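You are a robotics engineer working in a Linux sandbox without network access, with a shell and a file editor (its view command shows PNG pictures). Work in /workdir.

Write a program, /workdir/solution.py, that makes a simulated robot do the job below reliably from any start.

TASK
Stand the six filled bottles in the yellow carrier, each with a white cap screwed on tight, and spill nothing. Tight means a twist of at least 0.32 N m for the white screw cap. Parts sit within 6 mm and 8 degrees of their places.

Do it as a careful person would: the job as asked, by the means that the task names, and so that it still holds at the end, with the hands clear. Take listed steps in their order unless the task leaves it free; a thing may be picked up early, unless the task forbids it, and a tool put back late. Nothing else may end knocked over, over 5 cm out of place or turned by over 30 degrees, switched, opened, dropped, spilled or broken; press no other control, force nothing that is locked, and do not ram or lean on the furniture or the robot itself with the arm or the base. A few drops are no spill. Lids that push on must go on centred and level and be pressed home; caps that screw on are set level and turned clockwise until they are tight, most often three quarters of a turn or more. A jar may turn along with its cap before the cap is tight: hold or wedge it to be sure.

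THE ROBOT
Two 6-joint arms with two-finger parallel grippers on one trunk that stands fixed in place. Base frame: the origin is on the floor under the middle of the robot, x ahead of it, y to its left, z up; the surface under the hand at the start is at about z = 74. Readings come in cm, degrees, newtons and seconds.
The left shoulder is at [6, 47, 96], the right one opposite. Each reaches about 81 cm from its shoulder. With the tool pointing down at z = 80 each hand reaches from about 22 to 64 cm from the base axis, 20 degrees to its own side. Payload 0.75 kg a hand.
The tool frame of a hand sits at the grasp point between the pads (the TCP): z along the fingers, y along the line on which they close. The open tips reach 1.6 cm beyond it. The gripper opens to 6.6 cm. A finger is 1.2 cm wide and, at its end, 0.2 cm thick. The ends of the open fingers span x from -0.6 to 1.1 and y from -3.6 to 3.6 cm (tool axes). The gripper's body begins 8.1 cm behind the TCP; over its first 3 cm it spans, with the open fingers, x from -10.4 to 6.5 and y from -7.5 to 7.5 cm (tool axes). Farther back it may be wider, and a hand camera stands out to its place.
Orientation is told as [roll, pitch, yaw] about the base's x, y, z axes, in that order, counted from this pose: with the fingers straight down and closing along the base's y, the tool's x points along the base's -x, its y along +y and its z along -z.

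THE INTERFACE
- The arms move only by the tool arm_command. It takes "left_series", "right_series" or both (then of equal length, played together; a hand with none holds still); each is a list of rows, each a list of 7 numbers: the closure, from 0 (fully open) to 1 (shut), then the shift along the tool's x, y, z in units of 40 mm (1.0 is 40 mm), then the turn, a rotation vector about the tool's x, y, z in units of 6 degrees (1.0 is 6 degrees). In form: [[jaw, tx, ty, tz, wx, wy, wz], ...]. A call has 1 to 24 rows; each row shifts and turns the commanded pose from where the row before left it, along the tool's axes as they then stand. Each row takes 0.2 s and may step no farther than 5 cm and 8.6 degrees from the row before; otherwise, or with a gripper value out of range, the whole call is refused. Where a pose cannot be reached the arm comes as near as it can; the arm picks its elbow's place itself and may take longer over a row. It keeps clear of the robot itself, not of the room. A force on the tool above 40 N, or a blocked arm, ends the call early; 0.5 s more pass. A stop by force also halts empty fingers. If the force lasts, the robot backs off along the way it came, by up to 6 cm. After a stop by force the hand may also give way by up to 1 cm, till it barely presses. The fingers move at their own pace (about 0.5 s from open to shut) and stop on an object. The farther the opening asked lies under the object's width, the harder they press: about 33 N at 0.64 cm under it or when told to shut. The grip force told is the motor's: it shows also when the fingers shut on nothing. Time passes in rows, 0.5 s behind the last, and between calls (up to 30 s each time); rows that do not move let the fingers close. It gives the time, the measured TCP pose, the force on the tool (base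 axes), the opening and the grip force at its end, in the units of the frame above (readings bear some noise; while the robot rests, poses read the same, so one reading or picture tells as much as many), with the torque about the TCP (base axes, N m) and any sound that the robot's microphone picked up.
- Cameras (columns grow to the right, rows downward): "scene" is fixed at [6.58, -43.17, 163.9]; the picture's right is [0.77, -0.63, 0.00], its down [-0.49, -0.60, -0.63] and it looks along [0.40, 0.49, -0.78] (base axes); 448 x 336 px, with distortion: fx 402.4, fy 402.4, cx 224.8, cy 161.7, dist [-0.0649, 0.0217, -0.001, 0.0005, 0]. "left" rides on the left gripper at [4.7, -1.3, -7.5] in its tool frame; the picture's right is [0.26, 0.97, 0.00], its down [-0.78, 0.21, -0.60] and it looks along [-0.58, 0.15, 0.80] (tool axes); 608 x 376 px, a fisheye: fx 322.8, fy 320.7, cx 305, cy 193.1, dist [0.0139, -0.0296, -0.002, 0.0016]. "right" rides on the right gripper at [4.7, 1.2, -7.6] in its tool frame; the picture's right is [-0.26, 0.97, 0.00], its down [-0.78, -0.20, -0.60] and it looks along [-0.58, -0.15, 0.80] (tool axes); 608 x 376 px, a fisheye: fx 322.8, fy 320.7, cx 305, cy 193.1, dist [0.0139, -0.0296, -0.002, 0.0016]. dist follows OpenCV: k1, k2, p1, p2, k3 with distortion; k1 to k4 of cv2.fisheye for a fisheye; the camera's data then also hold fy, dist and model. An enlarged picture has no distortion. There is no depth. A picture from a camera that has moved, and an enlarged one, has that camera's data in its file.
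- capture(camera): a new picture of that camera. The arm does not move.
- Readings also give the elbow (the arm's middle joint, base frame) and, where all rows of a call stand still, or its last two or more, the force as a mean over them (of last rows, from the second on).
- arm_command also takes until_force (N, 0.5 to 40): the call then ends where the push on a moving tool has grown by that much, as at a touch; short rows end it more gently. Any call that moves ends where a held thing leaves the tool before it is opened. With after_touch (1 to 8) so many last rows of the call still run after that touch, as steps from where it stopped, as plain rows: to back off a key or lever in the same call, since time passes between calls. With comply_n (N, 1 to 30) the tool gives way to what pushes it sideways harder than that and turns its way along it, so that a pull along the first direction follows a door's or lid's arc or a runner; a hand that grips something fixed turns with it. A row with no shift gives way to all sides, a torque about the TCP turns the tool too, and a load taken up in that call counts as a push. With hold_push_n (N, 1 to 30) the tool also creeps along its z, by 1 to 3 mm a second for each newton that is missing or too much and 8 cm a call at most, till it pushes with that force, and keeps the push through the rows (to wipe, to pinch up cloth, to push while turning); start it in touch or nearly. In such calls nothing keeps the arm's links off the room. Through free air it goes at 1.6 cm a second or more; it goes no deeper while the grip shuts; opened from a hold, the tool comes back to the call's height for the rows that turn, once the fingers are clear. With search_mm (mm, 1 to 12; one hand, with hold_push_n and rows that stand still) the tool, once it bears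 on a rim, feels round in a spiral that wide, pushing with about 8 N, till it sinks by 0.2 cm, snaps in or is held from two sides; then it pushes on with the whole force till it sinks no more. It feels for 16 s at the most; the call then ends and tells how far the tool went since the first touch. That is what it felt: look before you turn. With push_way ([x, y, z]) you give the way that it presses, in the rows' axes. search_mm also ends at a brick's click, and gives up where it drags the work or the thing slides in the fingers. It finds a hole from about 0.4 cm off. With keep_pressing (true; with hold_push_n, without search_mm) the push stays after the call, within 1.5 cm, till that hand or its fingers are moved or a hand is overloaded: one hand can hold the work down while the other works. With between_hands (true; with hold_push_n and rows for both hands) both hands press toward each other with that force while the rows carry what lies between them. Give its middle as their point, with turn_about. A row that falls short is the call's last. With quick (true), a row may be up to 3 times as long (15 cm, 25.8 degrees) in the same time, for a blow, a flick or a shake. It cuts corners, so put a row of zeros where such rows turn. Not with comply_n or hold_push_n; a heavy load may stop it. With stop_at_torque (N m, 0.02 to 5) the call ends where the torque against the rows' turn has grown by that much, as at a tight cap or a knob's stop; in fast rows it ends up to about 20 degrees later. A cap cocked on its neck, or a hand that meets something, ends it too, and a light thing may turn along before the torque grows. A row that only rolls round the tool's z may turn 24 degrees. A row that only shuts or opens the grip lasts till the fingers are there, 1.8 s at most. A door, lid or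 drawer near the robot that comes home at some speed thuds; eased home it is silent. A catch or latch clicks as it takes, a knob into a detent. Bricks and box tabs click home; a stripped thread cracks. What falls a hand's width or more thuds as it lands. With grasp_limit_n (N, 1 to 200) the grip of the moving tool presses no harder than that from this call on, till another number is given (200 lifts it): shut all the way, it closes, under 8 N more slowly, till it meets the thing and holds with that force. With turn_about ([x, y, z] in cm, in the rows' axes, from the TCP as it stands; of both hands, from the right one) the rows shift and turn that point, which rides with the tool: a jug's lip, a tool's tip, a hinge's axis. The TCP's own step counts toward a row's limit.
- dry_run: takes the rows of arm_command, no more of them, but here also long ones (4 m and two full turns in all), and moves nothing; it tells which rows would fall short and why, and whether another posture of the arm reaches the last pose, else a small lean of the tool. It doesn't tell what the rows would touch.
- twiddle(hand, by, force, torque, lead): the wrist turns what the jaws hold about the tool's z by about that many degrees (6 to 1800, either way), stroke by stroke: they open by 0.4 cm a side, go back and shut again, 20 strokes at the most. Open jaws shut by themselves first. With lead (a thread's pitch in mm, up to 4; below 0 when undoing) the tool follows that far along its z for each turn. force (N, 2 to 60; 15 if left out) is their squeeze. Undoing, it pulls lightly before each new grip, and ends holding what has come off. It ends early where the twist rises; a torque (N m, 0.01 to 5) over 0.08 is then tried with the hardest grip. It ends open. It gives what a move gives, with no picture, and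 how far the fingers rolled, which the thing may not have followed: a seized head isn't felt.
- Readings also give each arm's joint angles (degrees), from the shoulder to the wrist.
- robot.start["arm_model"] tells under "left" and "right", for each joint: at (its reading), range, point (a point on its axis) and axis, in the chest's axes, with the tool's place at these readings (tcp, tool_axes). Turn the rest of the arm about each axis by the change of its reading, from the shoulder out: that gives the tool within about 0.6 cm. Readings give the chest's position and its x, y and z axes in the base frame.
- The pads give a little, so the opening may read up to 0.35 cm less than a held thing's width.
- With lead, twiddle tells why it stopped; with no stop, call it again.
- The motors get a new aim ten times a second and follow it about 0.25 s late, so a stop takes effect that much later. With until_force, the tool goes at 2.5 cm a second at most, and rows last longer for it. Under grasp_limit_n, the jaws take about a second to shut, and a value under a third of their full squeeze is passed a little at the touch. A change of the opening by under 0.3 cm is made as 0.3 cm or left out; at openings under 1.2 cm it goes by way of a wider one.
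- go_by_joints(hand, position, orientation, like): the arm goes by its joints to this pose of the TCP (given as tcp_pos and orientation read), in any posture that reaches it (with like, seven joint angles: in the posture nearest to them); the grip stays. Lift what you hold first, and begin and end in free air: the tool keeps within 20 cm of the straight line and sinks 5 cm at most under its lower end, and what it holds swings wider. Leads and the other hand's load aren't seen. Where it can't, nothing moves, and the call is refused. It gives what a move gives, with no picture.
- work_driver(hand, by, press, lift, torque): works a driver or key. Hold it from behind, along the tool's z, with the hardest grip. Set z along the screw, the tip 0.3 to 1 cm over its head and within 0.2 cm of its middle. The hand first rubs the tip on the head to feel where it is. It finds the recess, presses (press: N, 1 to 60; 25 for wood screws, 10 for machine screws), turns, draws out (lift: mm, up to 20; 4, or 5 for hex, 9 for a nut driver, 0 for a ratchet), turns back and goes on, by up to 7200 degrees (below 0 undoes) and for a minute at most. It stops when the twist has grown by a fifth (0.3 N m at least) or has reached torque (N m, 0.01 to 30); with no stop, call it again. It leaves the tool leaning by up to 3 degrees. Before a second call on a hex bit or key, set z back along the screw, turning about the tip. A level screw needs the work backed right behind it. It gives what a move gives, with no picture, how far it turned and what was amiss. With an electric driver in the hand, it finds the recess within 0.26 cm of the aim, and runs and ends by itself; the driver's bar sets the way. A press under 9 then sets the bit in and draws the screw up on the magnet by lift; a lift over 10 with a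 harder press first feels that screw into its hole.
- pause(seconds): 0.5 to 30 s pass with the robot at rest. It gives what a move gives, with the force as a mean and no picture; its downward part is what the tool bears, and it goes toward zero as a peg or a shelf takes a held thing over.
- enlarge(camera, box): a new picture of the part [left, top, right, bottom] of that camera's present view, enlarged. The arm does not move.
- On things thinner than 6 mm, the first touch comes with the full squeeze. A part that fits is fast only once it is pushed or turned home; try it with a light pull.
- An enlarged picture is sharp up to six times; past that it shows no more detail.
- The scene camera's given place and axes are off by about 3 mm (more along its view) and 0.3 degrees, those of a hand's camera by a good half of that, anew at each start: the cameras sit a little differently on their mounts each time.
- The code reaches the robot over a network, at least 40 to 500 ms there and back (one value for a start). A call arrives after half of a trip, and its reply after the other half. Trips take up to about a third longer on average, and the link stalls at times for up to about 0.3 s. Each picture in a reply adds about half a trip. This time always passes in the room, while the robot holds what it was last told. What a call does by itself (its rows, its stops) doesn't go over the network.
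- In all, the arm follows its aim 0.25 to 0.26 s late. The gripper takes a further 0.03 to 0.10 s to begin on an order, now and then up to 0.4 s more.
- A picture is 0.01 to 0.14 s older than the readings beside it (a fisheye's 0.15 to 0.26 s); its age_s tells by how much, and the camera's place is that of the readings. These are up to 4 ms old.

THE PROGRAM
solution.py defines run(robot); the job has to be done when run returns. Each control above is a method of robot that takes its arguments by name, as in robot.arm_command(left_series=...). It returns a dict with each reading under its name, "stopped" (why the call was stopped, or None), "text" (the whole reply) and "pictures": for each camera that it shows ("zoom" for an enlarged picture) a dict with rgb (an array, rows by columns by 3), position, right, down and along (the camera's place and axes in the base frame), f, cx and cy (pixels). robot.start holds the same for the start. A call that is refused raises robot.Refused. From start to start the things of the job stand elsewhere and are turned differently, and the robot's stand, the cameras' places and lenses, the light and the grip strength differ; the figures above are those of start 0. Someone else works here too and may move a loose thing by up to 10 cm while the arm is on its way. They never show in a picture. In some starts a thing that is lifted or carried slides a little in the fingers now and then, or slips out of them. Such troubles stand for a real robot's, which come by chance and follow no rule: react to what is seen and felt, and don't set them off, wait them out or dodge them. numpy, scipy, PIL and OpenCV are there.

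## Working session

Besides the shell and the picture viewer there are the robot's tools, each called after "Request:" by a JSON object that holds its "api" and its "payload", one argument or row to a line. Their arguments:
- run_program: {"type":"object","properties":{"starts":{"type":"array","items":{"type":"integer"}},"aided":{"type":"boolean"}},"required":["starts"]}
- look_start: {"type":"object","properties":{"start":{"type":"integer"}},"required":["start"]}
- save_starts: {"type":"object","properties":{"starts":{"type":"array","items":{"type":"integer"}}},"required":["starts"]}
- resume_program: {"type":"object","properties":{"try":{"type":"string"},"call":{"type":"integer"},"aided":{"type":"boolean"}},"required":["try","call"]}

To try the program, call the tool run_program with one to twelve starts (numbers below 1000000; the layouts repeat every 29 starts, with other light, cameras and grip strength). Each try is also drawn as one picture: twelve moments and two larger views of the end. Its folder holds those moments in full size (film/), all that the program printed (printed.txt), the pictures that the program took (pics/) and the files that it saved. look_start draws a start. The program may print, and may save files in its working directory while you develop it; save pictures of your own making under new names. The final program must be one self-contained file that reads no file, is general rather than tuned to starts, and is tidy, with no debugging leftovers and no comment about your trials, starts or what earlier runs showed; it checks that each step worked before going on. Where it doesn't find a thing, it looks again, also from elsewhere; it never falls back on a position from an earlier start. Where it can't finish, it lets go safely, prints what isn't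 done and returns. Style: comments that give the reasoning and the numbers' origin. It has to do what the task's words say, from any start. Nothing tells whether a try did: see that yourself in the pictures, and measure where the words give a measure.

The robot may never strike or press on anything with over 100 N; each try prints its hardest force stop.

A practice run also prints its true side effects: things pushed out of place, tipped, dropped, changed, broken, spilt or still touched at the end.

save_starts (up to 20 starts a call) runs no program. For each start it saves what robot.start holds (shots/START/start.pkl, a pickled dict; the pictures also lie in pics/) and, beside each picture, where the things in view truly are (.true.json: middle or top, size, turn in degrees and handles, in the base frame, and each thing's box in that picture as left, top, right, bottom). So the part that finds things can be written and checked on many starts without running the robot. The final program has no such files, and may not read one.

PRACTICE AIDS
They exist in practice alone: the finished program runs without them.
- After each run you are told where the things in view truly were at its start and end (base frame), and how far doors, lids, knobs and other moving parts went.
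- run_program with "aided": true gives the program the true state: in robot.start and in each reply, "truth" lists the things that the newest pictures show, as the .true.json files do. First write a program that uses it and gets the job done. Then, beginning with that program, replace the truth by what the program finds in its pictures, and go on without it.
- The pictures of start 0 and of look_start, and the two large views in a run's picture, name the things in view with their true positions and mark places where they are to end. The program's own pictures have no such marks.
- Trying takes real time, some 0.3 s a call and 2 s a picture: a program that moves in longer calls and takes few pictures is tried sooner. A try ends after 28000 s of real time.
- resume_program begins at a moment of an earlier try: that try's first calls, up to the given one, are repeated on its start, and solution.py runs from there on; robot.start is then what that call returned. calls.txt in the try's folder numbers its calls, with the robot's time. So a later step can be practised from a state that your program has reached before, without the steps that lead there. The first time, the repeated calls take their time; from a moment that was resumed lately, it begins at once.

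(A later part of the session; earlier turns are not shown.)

View /workdir/dev/a.png

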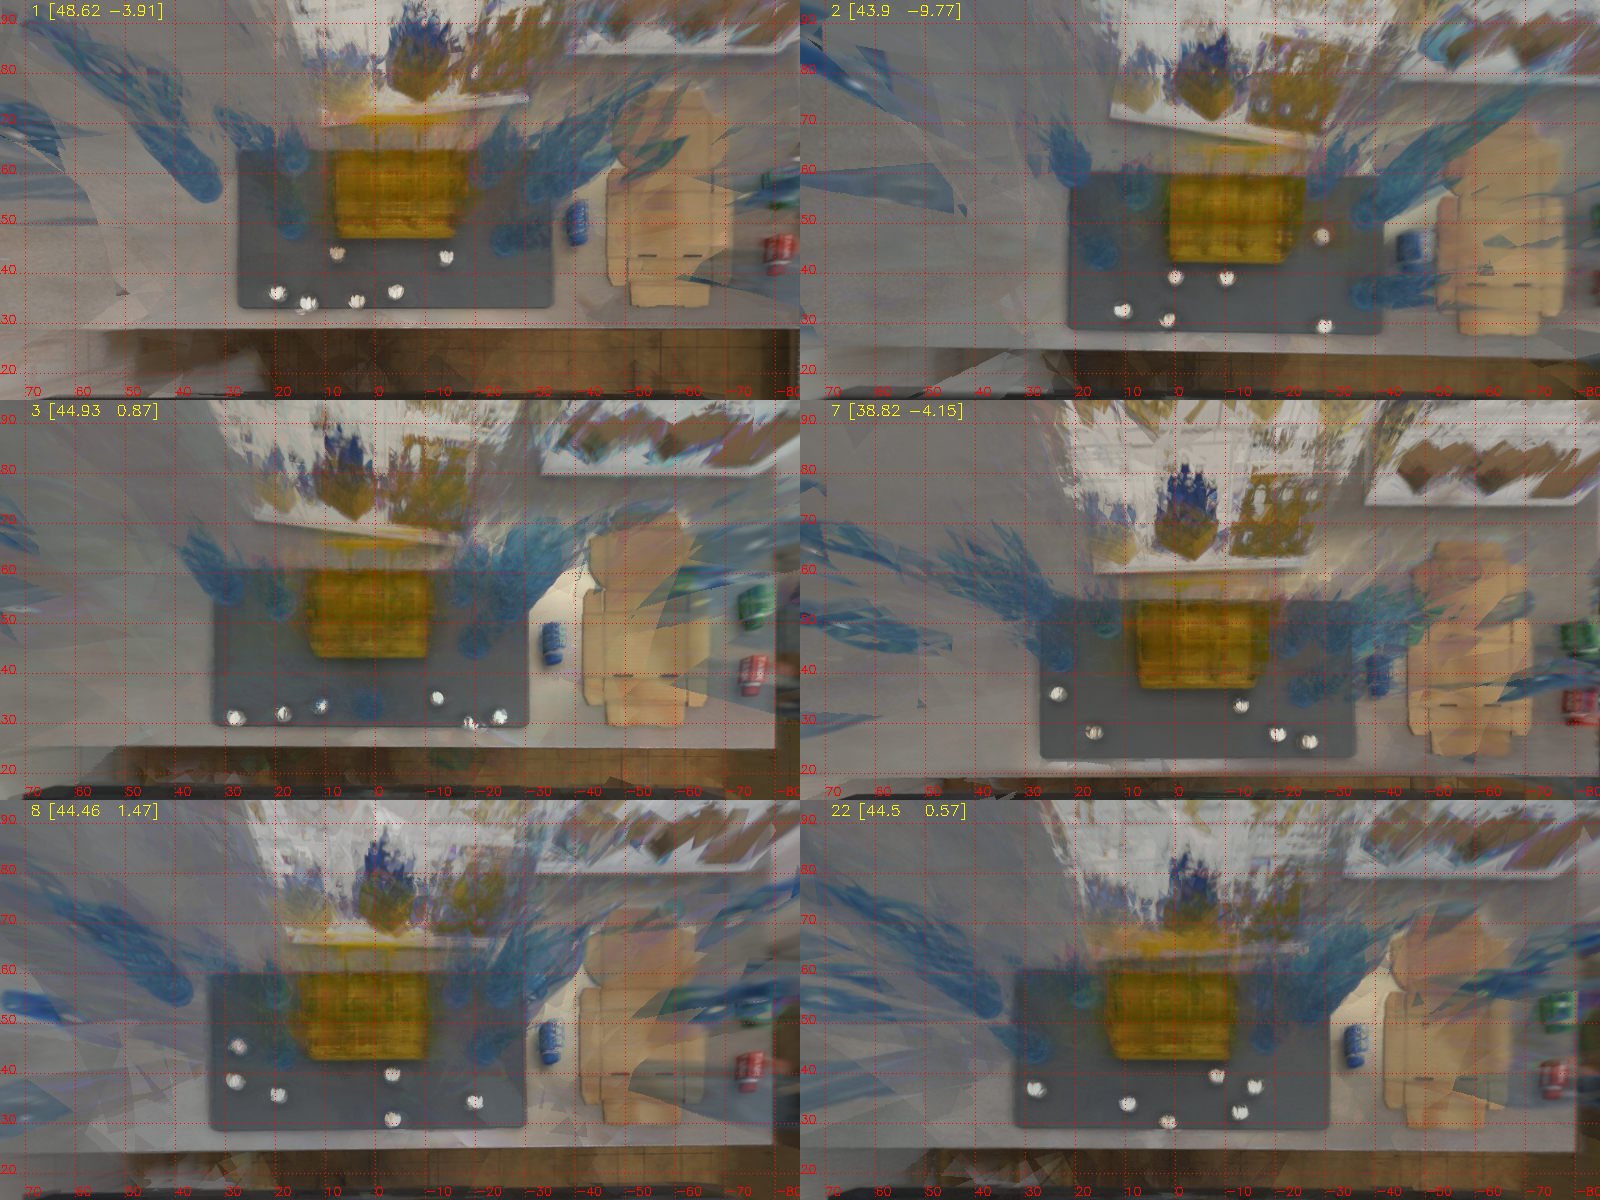

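```bash
cd /workdir; cat dev/x5.py; sed -n 1,200p dev/x4.py; ls runs runs/010_start19 runs/009_start19 2>/dev/null; cat runs/009_start19/printed.txt | cut -c1-220 | tail -50
```

```text
def say(r,h):
    ls=r['text'].split('\n')
    print('  TEXT',[l for l in ls if not l.startswith(('left_','right_','chest'))],'stopped',r['stopped'])
def both(robot,m):
    r=robot.capture(camera='scene'); T=r['truth'] if isinstance(r['truth'],list) else r['truth']['things']
    o=[]
    for n,p in (('white screw cap',m),('filled bottle',m-[0,0,12])):
        t=min([t for t in T if t['name']==n],key=lambda t:np.linalg.norm(np.array(t['centre'])-p)); o.append((t['centre'],t['yaw'],t['tilt']))
    print('   truth',o,'rel',(o[0][1]-o[1][1])%360)
def run(robot):
    S=19; m=np.array([31,12.2,98.4])
    L,R=Arm(robot,'left',CAL[S,'left']),Arm(robot,'right',CAL[S,'right'])
    L.rep('start')
    L.raw([[.3,0,0,0,0,0,0]]); L.rep('open'); both(robot,m)
    L.raw([[.3,0,0,0,0,0,-4]]*11+[[.3,0,0,0,0,0,0]]); L.rep('back'); both(robot,m)
    L.raw([[1,0,0,0,0,0,0]]*2); L.rep('shut'); both(robot,m)
    L.raw([[1,0,0,0,0,0,1]]*24,stop_at_torque=.12); L.rep('turn'); say(L.r,'left'); both(robot,m)
    for i in range(22):
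        L.raw([[1,0,0,0,0,0,.5]]*1+[[1,0,0,0,0,0,0]]*2); L.rep('turn'); R.r=L.r; R.rep('  holder')
        if 'crack' in L.r['text'] or 'sound' in L.r['text']: say(L.r,'left')
        both(robot,m)
    print(L.r['text'])
def say(r,h):
    ls=r['text'].split('\n')
    print('  TEXT',[l for l in ls if not l.startswith(('left_','right_','chest'))],'stopped',r['stopped'])
def run(robot):
    x0=robot.start['left_tcp_pos'][2]
    S=0 if abs(x0-108.69)<.2 else 18 if abs(x0-102.92)<.2 else 19
    b,az,s,c,lim={0:((37.8,-16.2),30,(32,20),(31.3,5.8),12),18:((45.2,-17.2),5,(33,15),(30,27.3),17),19:((42.6,-18.6),15,(31,12),(32.1,25.6),22)}[S]
    L,R=Arm(robot,'left',CAL[S,'left']),Arm(robot,'right',CAL[S,'right'])
    for A in (L,R): A.line(A.pose()[0]*[1,1,0]+[0,0,110]); A.sync(A.u)
    R.qline([20,-10,80,0,100,20])
    c=np.r_[c,75.]; Rc=tool_axes(90 if S else 0)
    L.qline(L.solve(c+[0,0,30],Rc)); L.line(c+[0,0,6],Rc); L.grip(.3)
    L.line(c+[0,0,1.85],keep=True,step=1); L.settle(n=3,verbose=False); L.rep('atcap')
    L.grip(1); L.rep('shut'); truth(robot,'white screw cap',c)
    L.line(c+[0,0,32],keep=True,step=2); L.qline([20,-10,80,0,100,20])
    b=np.r_[b,75.]; Rg=tool_axes(az,10); g=b+[0,0,13.8]
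    pre=g-Rg[:,2]*8
    R.qline(R.solve(pre+[0,0,20],Rg)); R.line(pre,Rg); R.settle(n=2,verbose=False)
    R.line(g,keep=True,step=1); R.settle(n=2,verbose=False); R.rep('at'); truth(robot,'filled bottle',g)
    for f in (3,6,9,12,17,22):
        if f<=lim: R.grip(1,grasp_limit_n=f); R.play([R.u]*4); R.rep('shut %d'%f); say(R.r,'right')
    R.line(g+[0,0,4],keep=True,step=.7,hold=2); R.rep('lift'); truth(robot,'filled bottle',g)
    R.line([32,-14,92.8],keep=True,step=1.5); R.rep('back')
    s=np.r_[s,75.]; Rs=tool_axes(35,10)
    R.line(s+[0,0,17.5],Rs,keep=True,step=1.5,hold=2); R.settle(n=2,verbose=False); R.rep('over'); truth(robot,'filled bottle',s+[0,0,14])
    R.line(s+[0,0,13.0],Rs,keep=True,step=.5,hold=2); R.rep('down'); t=truth(robot,'filled bottle',s+[0,0,14])
    m=np.array(t['centre'])+[0,0,11.7]; Rm=tool_axes(-50)
    q=L.solve(m+[0,0,8],Rm); print(q)
    q[5]=150; Rm=L.chain(q)[1]
    L.qline(q); L.line(m+[0,0,2.6],Rm); L.settle(n=3,verbose=False); t=truth(robot,'white screw cap',m)
    d=(m-t['centre'])*[1,1,0]; L.line(L.pose()[0]+d,Rm,keep=True); L.settle(n=3,verbose=False); t=truth(robot,'white screw cap',m); L.rep('above')
    robot.capture(camera='left')
    pickle.dump((L.u,L.aim,R.u,m),open('state.pkl','wb')); print('STATE',L.u.tolist(),R.u.tolist(),m.tolist())
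    L.raw([[1,0,0,0,0,0,0]]*8,hold_push_n=5); L.rep('pressed'); say(L.r,'left'); truth(robot,'white screw cap',m)
    for i in range(6):
        L.raw([[1,0,0,0,0,0,2]]*4,hold_push_n=5,stop_at_torque=.4); L.rep('turn'); say(L.r,'left'); truth(robot,'white screw cap',m); truth(robot,'filled bottle',m-[0,0,12])
        if L.r['stopped']: break
    for i in range(2):
        L.r=robot.twiddle(hand='left',by=720,force=20,torque=.4,lead=2.7); L.rep('twiddle'); say(L.r,'left'); truth(robot,'white screw cap',m); truth(robot,'filled bottle',m-[0,0,12])
    R.r=L.r; R.rep('holder')
runs:
003_start15
004_start15
005_start0
005_start18
005_start19
006_start15
007_start18
008_start0
008_start18
008_start19
009_start19
010_start19
011_start1
011_start10
011_start13
011_start2
011_start22
011_start3
011_start4
011_start5
011_start7
011_start8

runs/009_start19:
calls.txt
film
film.png
pics
printed.txt
solution.py

runs/010_start19:
calls.txt
film
film.png
log.pkl
pics
printed.txt
solution.py
   truth [([30.7, 12.1, 98.0], -63.0, 0), ([30.7, 12.0, 86.7], 175.0, 0)] rel 122.0
turn left t 140.5 p [30.69 12.05 98.62] z [-0.01  0.   -1.  ] y [ 0.29  0.96 -0.  ] q [57.7 14.7 85.5 -6.5 78.3 37.3] F [-1.5, -2.0, -1.2] T [0.01, -0.1, 0.73] gap 3.0 30.2
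  holder right t 140.5 p [31.24 12.36 88.93] z [ 0.81  0.57 -0.16] y [-0.58  0.82 -0.01] q [  78.3   46.9   84.6 -113.7   49.7  138.8] F [0.4, 5.1, -0.8] T [-0.17, -0.02, -0.74] gap 4.62 16.3
   truth [([30.7, 12.0, 98.0], -63.0, 0), ([30.7, 12.0, 86.7], 174.0, 0)] rel 123.0
turn left t 142.2 p [30.71 12.01 98.63] z [-0.01 -0.   -1.  ] y [ 0.35  0.94 -0.  ] q [57.8 14.6 85.5 -6.6 78.2 33.8] F [-1.2, -1.7, 1.7] T [0.05, -0.04, 0.67] gap 3.01 30.8
  holder right t 142.2 p [31.32 12.33 88.94] z [ 0.81  0.57 -0.16] y [-0.57  0.82  0.  ] q [  78.3   46.9   84.5 -113.7   49.7  139.1] F [0.6, 2.1, 0.8] T [-0.12, 0.05, -0.63] gap 4.6 15.9
   truth [([30.9, 12.0, 98.0], -64.0, 0), ([30.8, 12.0, 86.7], 174.0, 0)] rel 122.0
turn left t 143.9 p [30.68 12.03 98.65] z [-0.01  0.   -1.  ] y [ 0.41  0.91 -0.  ] q [57.7 14.6 85.5 -6.6 78.3 30.4] F [-1.7, -1.3, 0.8] T [-0.02, -0.04, 0.58] gap 3.01 29.5
  holder right t 143.9 p [31.35 12.32 88.95] z [ 0.81  0.57 -0.16] y [-0.57  0.82  0.  ] q [  78.3   46.8   84.5 -113.6   49.7  139.1] F [0.6, 1.5, -0.2] T [-0.07, 0.07, -0.55] gap 4.6 16.1
   truth [([30.9, 12.0, 98.0], -64.0, 1), ([30.8, 12.0, 86.7], 173.0, 1)] rel 123.0
turn left t 145.7 p [30.68 12.08 98.65] z [-0.01  0.   -1.  ] y [0.47 0.88 0.  ] q [57.8 14.6 85.5 -6.7 78.4 26.3] F [-1.5, -1.3, -0.9] T [-0.1, 0.01, 0.42] gap 2.98 30.3
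  holder right t 145.7 p [31.41 12.29 88.96] z [ 0.81  0.56 -0.16] y [-0.57  0.82  0.01] q [  78.2   46.8   84.5 -113.5   49.7  139.3] F [0.3, 1.9, 0.0] T [-0.06, 0.04, -0.47] gap 4.6 15.3
   truth [([31.0, 11.9, 98.1], -63.0, 1), ([30.8, 12.0, 86.7], 173.0, 1)] rel 124.0
turn left t 147.4 p [30.69 12.1  98.66] z [-0.01  0.   -1.  ] y [ 0.52  0.85 -0.  ] q [57.7 14.6 85.4 -6.7 78.5 23.1] F [-2.1, -0.7, 2.1] T [0.05, 0.07, 0.44] gap 2.95 30.3
  holder right t 147.4 p [31.46 12.27 88.96] z [ 0.81  0.56 -0.16] y [-0.57  0.82  0.01] q [  78.2   46.8   84.5 -113.5   49.7  139.4] F [0.3, -0.6, -0.3] T [-0.02, 0.11, -0.41] gap 4.6 15.8
   truth [([31.1, 11.9, 98.1], -63.0, 1), ([30.9, 11.9, 86.7], 173.0, 1)] rel 124.0
turn left t 149.2 p [30.69 12.11 98.66] z [-0.01  0.   -1.  ] y [ 0.55  0.83 -0.  ] q [57.7 14.6 85.4 -6.7 78.5 20.8] F [-2.0, 0.6, 0.0] T [-0.01, -0.03, 0.45] gap 2.95 30.0
  holder right t 149.2 p [31.48 12.27 88.96] z [ 0.81  0.56 -0.16] y [-0.57  0.82  0.01] q [  78.1   46.9   84.5 -113.5   49.8  139.6] F [0.8, 0.5, 0.0] T [-0.02, 0.2, -0.39] gap 4.54 16.3
   truth [([31.1, 11.9, 98.1], -64.0, 1), ([30.9, 11.9, 86.7], 173.0, 1)] rel 123.0
turn left t 151.1 p [30.71 12.13 98.67] z [-0.01  0.   -1.  ] y [ 0.59  0.81 -0.  ] q [57.7 14.6 85.4 -6.7 78.5 18.4] F [-2.1, 0.3, -1.0] T [0.05, -0.04, 0.59] gap 2.95 30.0
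  holder right t 151.1 p [31.53 12.25 88.96] z [ 0.81  0.56 -0.16] y [-0.57  0.82  0.01] q [  78.1   46.9   84.5 -113.5   49.8  139.7] F [0.6, 0.8, -0.1] T [0.02, 0.24, -0.46] gap 4.53 15.2
   truth [([31.2, 11.8, 98.1], -64.0, 1), ([30.9, 11.9, 86.7], 173.0, 1)] rel 123.0
turn left t 152.8 p [30.79 12.17 98.66] z [-0.01  0.   -1.  ] y [ 0.66  0.75 -0.  ] q [57.6 14.6 85.4 -6.7 78.5 13.1] F [-1.7, 1.3, 2.9] T [0.1, 0.02, 0.34] gap 2.92 29.8
  holder right t 152.8 p [31.63 12.18 88.96] z [ 0.81  0.56 -0.16] y [-0.56  0.82  0.01] q [  78.    46.9   84.5 -113.5   49.9  139.8] F [1.7, 0.8, -0.2] T [0.05, 0.25, -0.25] gap 4.54 16.3
   truth [([31.3, 11.8, 98.1], -64.0, 1), ([31.0, 11.9, 86.8], 173.0, 2)] rel 123.0
turn left t 154.6 p [30.78 12.19 98.67] z [-0.01  0.01 -1.  ] y [ 0.67  0.75 -0.  ] q [57.6 14.6 85.4 -6.7 78.6 12.6] F [-2.6, 0.5, -0.2] T [0.13, -0.1, 0.65] gap 2.92 29.7
  holder right t 154.6 p [31.63 12.18 88.97] z [ 0.81  0.56 -0.16] y [-0.57  0.82  0.01] q [  78.    46.9   84.5 -113.5   49.9  139.7] F [1.4, 1.3, 0.0] T [-0.02, 0.16, -0.54] gap 4.54 15.5
   truth [([31.3, 11.8, 98.1], -64.0, 2), ([31.0, 11.9, 86.8], 173.0, 2)] rel 123.0
clock: 154.6
left_tcp_pos: [31.2, 11.61, 98.47]
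left_orientation: [6.2, -2.8, -46.4]
left_force: [-2.6, 0.5, -0.2]
left_mean force: [-1.9, 0.24, 0.66]
left_torque: [0.13, -0.1, 0.65]
left_finger_gap: 2.92
left_grasp_force: 29.7
left_joint angles: [57.6, 14.6, 0.0, 85.4, -6.7, 78.6, 12.6]
left_elbow: [13.1, 35.71, 123.51]
right_tcp_pos: [32.6, 10.91, 88.42]
right_orientation: [20.9, -77.9, 11.0]
right_force: [1.4, 1.3, 0.0]
right_mean force: [1.28, 1.95, -0.18]
right_torque: [-0.02, 0.16, -0.54]
right_finger_gap: 4.54
right_grasp_force: 15.5
right_joint angles: [78.0, 46.9, 0.0, 84.5, -113.5, 49.9, 139.7]
right_elbow: [11.4, -21.6, 112.2]
left joints allow a turn about the tool's z of: [180.0, -160.0]
chest position: [-0.0, -0.02, 96.0]
chest axes: [[1.0, 0.0, 0.0], [0.0, 1.0, 0.0], [0.0, 0.0, 1.0]]
```

```bash
cd /workdir; cat runs/009_start19/printed.txt | cut -c1-200 | head -42; ls runs/009_start19/film
```

```text
start left t 104.6 p [31.03 12.16 99.21] z [ 0. -0. -1.] y [-0.2  -0.98  0.  ] q [  57.5   14.2   85.    -7.    78.6 -137.1] F [0.4, 0.6, 7.0] T [0.27, 0.08, 0.05] gap 2.98 28.9
open left t 105.8 p [31.04 12.19 98.87] z [ 0.01 -0.   -1.  ] y [-0.21 -0.98  0.  ] q [  57.4   14.3   85.5   -7.    78.  -137.6] F [1.2, -0.9, 0.0] T [0.07, 0.03, 0.02] gap 4.6 0.1
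   truth [([31.0, 12.2, 98.1], 18.0, 0), ([31.0, 12.3, 86.7], -175.0, 0)] rel 193.0
back left t 109.3 p [30.98 12.27 98.69] z [ 0.  0. -1.] y [-0.95  0.31  0.  ] q [ 57.4  14.5  85.5  -7.   78.3 125.9] F [0.0, 0.9, -0.2] T [0.03, 0.04, 0.01] gap 4.6 0.0
   truth [([31.0, 12.2, 98.1], 18.0, 0), ([31.0, 12.3, 86.7], -175.0, 0)] rel 193.0
shut left t 111.1 p [30.98 12.27 98.68] z [ 0.    0.01 -1.  ] y [-0.95  0.31  0.  ] q [ 57.4  14.5  85.5  -7.   78.2 126.1] F [-0.9, 0.1, 2.8] T [0.07, 0.08, 0.01] gap 2.98 29.7
   truth [([31.0, 12.2, 98.1], 18.0, 0), ([31.0, 12.3, 86.7], -175.0, 0)] rel 193.0
turn left t 114.3 p [30.99 12.29 98.62] z [ 0.    0.01 -1.  ] y [-0.32  0.95  0.01] q [57.4 14.6 85.6 -7.  78.3 72.7] F [1.1, 0.5, 0.9] T [0.14, 0.13, -0.24] gap 2.98 30.0
  TEXT ['clock: 114.3', "left joints allow a turn about the tool's z of: [250.0, -100.0]", 'stopped in row 11 (left hand): the torque grew by the amount asked; the commanded pose is now the measured o
   truth [([30.9, 12.3, 98.1], -35.0, 1), ([31.0, 12.3, 86.7], -175.0, 1)] rel 140.0
turn left t 116.1 p [30.99 12.3  98.63] z [ 0.    0.01 -1.  ] y [-0.31  0.95  0.01] q [57.4 14.6 85.6 -7.  78.3 72.2] F [-0.5, 1.7, -2.4] T [0.01, -0.02, 0.1] gap 2.98 30.6
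  holder right t 116.1 p [31.16 12.44 89.01] z [ 0.81  0.57 -0.15] y [-0.58  0.81 -0.01] q [  78.4   46.9   84.5 -113.9   49.7  138.6] F [-0.1, 0.4, -1.2] T [-0.05, -0.04, -0.12] gap 4.75 16.8
   truth [([30.9, 12.3, 98.1], -36.0, 1), ([31.0, 12.3, 86.7], -175.0, 1)] rel 139.0
turn left t 117.9 p [31.01 12.3  98.62] z [-0.  0. -1.] y [-0.28  0.96  0.  ] q [57.3 14.6 85.6 -6.9 78.2 70.1] F [0.3, -1.1, -1.7] T [0.1, -0.01, 0.24] gap 2.98 29.6
  holder right t 117.9 p [31.18 12.43 89.01] z [ 0.81  0.57 -0.15] y [-0.58  0.81 -0.01] q [  78.4   46.8   84.5 -113.9   49.7  138.6] F [0.2, 0.1, -0.6] T [-0.04, -0.08, -0.27] gap 4.75 16.5
   truth [([31.0, 12.3, 98.0], -38.0, 1), ([31.0, 12.3, 86.7], -175.0, 0)] rel 137.0
turn left t 119.6 p [31.02 12.3  98.62] z [-0.  0. -1.] y [-0.23  0.97  0.  ] q [57.3 14.6 85.6 -6.9 78.2 67.5] F [-0.8, 0.8, -1.8] T [0.09, 0.08, 0.3] gap 2.98 30.5
  holder right t 119.6 p [31.19 12.43 89.  ] z [ 0.81  0.57 -0.15] y [-0.58  0.82 -0.01] q [  78.4   46.8   84.5 -113.8   49.7  138.5] F [-0.4, 0.9, -0.7] T [-0.11, -0.07, -0.3] gap 4.75 16.3
   truth [([31.0, 12.3, 98.0], -40.0, 1), ([31.0, 12.3, 86.7], -175.0, 1)] rel 135.0
turn left t 121.3 p [31.01 12.32 98.61] z [-0.    0.01 -1.  ] y [-0.18  0.98  0.01] q [57.4 14.6 85.5 -7.  78.3 64.3] F [-0.2, 0.6, -0.1] T [0.15, 0.08, 0.29] gap 2.98 30.2
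  holder right t 121.3 p [31.2  12.42 89.  ] z [ 0.81  0.57 -0.16] y [-0.58  0.82 -0.01] q [  78.4   46.8   84.5 -113.8   49.7  138.3] F [0.8, 1.8, -0.4] T [-0.15, -0.15, -0.32] gap 4.77 17.0
   truth [([31.0, 12.3, 98.0], -42.0, 1), ([31.1, 12.2, 86.7], -175.0, 1)] rel 133.0
turn left t 123.1 p [31.02 12.32 98.61] z [-0.    0.01 -1.  ] y [-0.13  0.99  0.01] q [57.3 14.6 85.5 -6.9 78.3 61.6] F [0.5, -0.8, -2.6] T [0.09, -0.04, 0.34] gap 2.98 29.7
  holder right t 123.1 p [31.21 12.42 89.  ] z [ 0.81  0.57 -0.16] y [-0.58  0.82 -0.01] q [  78.4   46.8   84.5 -113.8   49.7  138.2] F [-0.7, 1.6, -0.1] T [-0.16, -0.11, -0.32] gap 4.79 17.3
   truth [([31.0, 12.3, 98.0], -45.0, 1), ([31.1, 12.2, 86.7], -175.0, 1)] rel 130.0
turn left t 124.8 p [31.03 12.33 98.6 ] z [-0.    0.01 -1.  ] y [-0.09  1.    0.01] q [57.3 14.6 85.5 -7.  78.3 59.1] F [-0.7, -0.6, -2.2] T [0.14, 0.0, 0.37] gap 2.98 29.5
  holder right t 124.8 p [31.21 12.41 89.  ] z [ 0.81  0.57 -0.16] y [-0.58  0.82 -0.02] q [  78.4   46.9   84.5 -113.8   49.7  138.2] F [-0.1, 0.8, 1.6] T [-0.21, 0.0, -0.38] gap 4.79 18.2
   truth [([31.0, 12.3, 98.0], -47.0, 1), ([31.1, 12.2, 86.7], -175.0, 1)] rel 128.0
turn left t 126.6 p [31.04 12.34 98.62] z [-0.    0.01 -1.  ] y [-0.04  1.    0.01] q [57.3 14.6 85.5 -7.1 78.3 56.1] F [-0.4, -1.1, -1.9] T [0.12, 0.06, 0.37] gap 2.98 30.0
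  holder right t 126.6 p [31.22 12.41 89.  ] z [ 0.81  0.57 -0.16] y [-0.58  0.81 -0.02] q [  78.4   46.9   84.5 -113.8   49.7  138.1] F [-0.4, 0.5, 1.3] T [-0.21, -0.1, -0.37] gap 4.81 18.1
   truth [([31.0, 12.4, 98.0], -50.0, 1), ([31.1, 12.2, 86.7], -175.0, 1)] rel 125.0
turn left t 128.4 p [31.04 12.35 98.62] z [-0.    0.01 -1.  ] y [0.01 1.   0.01] q [57.3 14.6 85.5 -6.9 78.3 53.6] F [0.8, -0.7, -1.0] T [0.1, -0.05, 0.45] gap 2.98 29.4
  holder right t 128.4 p [31.21 12.41 89.  ] z [ 0.81  0.57 -0.16] y [-0.58  0.82 -0.02] q [  78.4   46.9   84.5 -113.8   49.7  138.2] F [0.0, 1.4, -0.9] T [-0.18, -0.11, -0.48] gap 4.83 19.3
   truth [([31.0, 12.4, 98.0], -52.0, 1), ([31.0, 12.2, 86.7], -175.0, 1)] rel 123.0
turn left t 130.2 p [31.01 12.3  98.61] z [-0.  0. -1.] y [0.05 1.   0.  ] q [57.4 14.7 85.5 -6.9 78.3 51.2] F [0.0, -1.2, -1.2] T [0.04, 0.05, 0.57] gap 2.98 29.9
  holder right t 130.2 p [31.23 12.4  89.  ] z [ 0.81  0.57 -0.16] y [-0.58  0.82 -0.01] q [  78.4   46.8   84.5 -113.8   49.7  138.3] F [0.2, 0.8, 0.1] T [-0.14, -0.05, -0.51] gap 4.84 18.7
   truth [([31.0, 12.3, 98.0], -53.0, 1), ([31.0, 12.2, 86.7], -176.0, 1)] rel 123.0
turn left t 132.4 p [30.93 12.17 98.58] z [-0.  0. -1.] y [0.11 0.99 0.  ] q [57.5 14.7 85.5 -6.9 78.2 48.1] F [0.7, -2.8, 0.2] T [0.08, 0.09, 0.54] gap 2.98 30.1
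  holder right t 132.4 p [31.25 12.4  89.01] z [ 0.81  0.57 -0.16] y [-0.58  0.82 -0.01] q [  78.3   46.8   84.5 -113.8   49.7  138.2] F [0.9, 2.8, -0.6] T [-0.22, -0.14, -0.52] gap 5.21 18.9
   truth [([30.9, 12.2, 98.0], -56.0, 0), ([30.9, 12.1, 86.7], -179.0, 0)] rel 123.0
turn left t 134.7 p [30.79 12.08 98.59] z [-0.  0. -1.] y [0.19 0.98 0.  ] q [57.7 14.6 85.5 -6.8 78.1 43.3] F [-0.3, -3.1, 2.4] T [-0.01, 0.09, 0.32] gap 2.98 30.1
  holder right t 134.7 p [31.27 12.37 88.95] z [ 0.81  0.57 -0.15] y [-0.58  0.82 -0.  ] q [  78.3   46.9   84.6 -113.9   49.7  139. ] F [2.2, 2.3, -3.6] T [-0.01, -0.18, -0.4] gap 4.84 20.3
00_0s.png
01_25s.png
02_51s.png
03_75s.png
04_98s.png
05_111s.png
06_120s.png
07_127s.png
08_135s.png
09_142s.png
10_149s.png
11_155s.png
```

View /workdir/runs/009_start19/film.png

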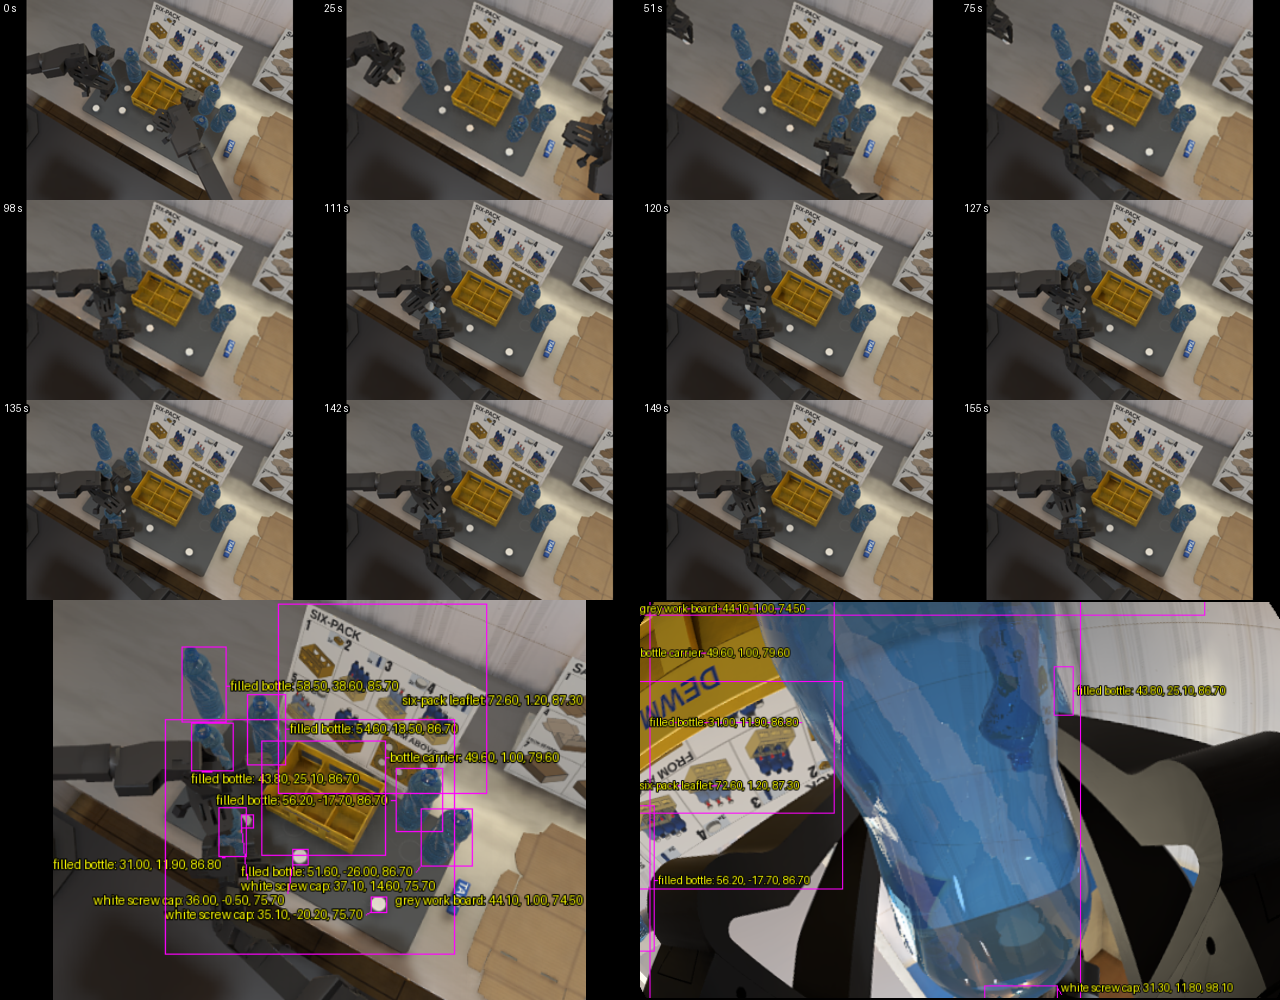

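```bash
cd /workdir; ls runs/007_start18/pics runs/008_start*/pics | head -70; python - <<'E'
import glob,cv2,numpy as np
fs=sorted(glob.glob('runs/007_start18/pics/*left.png')+glob.glob('runs/007_start18/pics/*right.png'))
print(len(fs))
ims=[cv2.putText(cv2.imread(f),f.split('/')[-1],(5,20),0,.6,(0,255,255),2) for f in fs][:12]
while len(ims)%3: ims.append(ims[0]*0)
cv2.imwrite('dev/a.png',np.vstack([np.hstack(ims[i:i+3]) for i in range(0,len(ims),3)]))
E
```

```text
runs/007_start18/pics:
000_left.json
000_left.png
000_right.json
000_right.png
000_scene.json
000_scene.png
015_right.json
015_right.png
022_scene.json
022_scene.png
023_right.json
023_right.png
025_scene.json
025_scene.png
026_right.json
026_right.png
028_scene.json
028_scene.png
034_scene.json
034_scene.png
043_scene.json
043_scene.png
045_scene.json
045_scene.png
047_scene.json
047_scene.png
049_scene.json
049_scene.png
058_scene.json
058_scene.png
067_left.json
067_left.png
077_left.json
077_left.png
079_scene.json
079_scene.png
087_scene.json
087_scene.png
088_left.json
088_left.png
097_left.json
097_left.png
098_zoom.json
098_zoom.png
104_left.json
104_left.png
105_zoom.json
105_zoom.png
106_scene.json
106_scene.png

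runs/008_start0/pics:
000_left.json
000_left.png
000_right.json
000_right.png
000_scene.json
000_scene.png
017_scene.json
017_scene.png

runs/008_start18/pics:
000_left.json
000_left.png
000_right.json
000_right.png
000_scene.json
000_scene.png
017_scene.json
10
```

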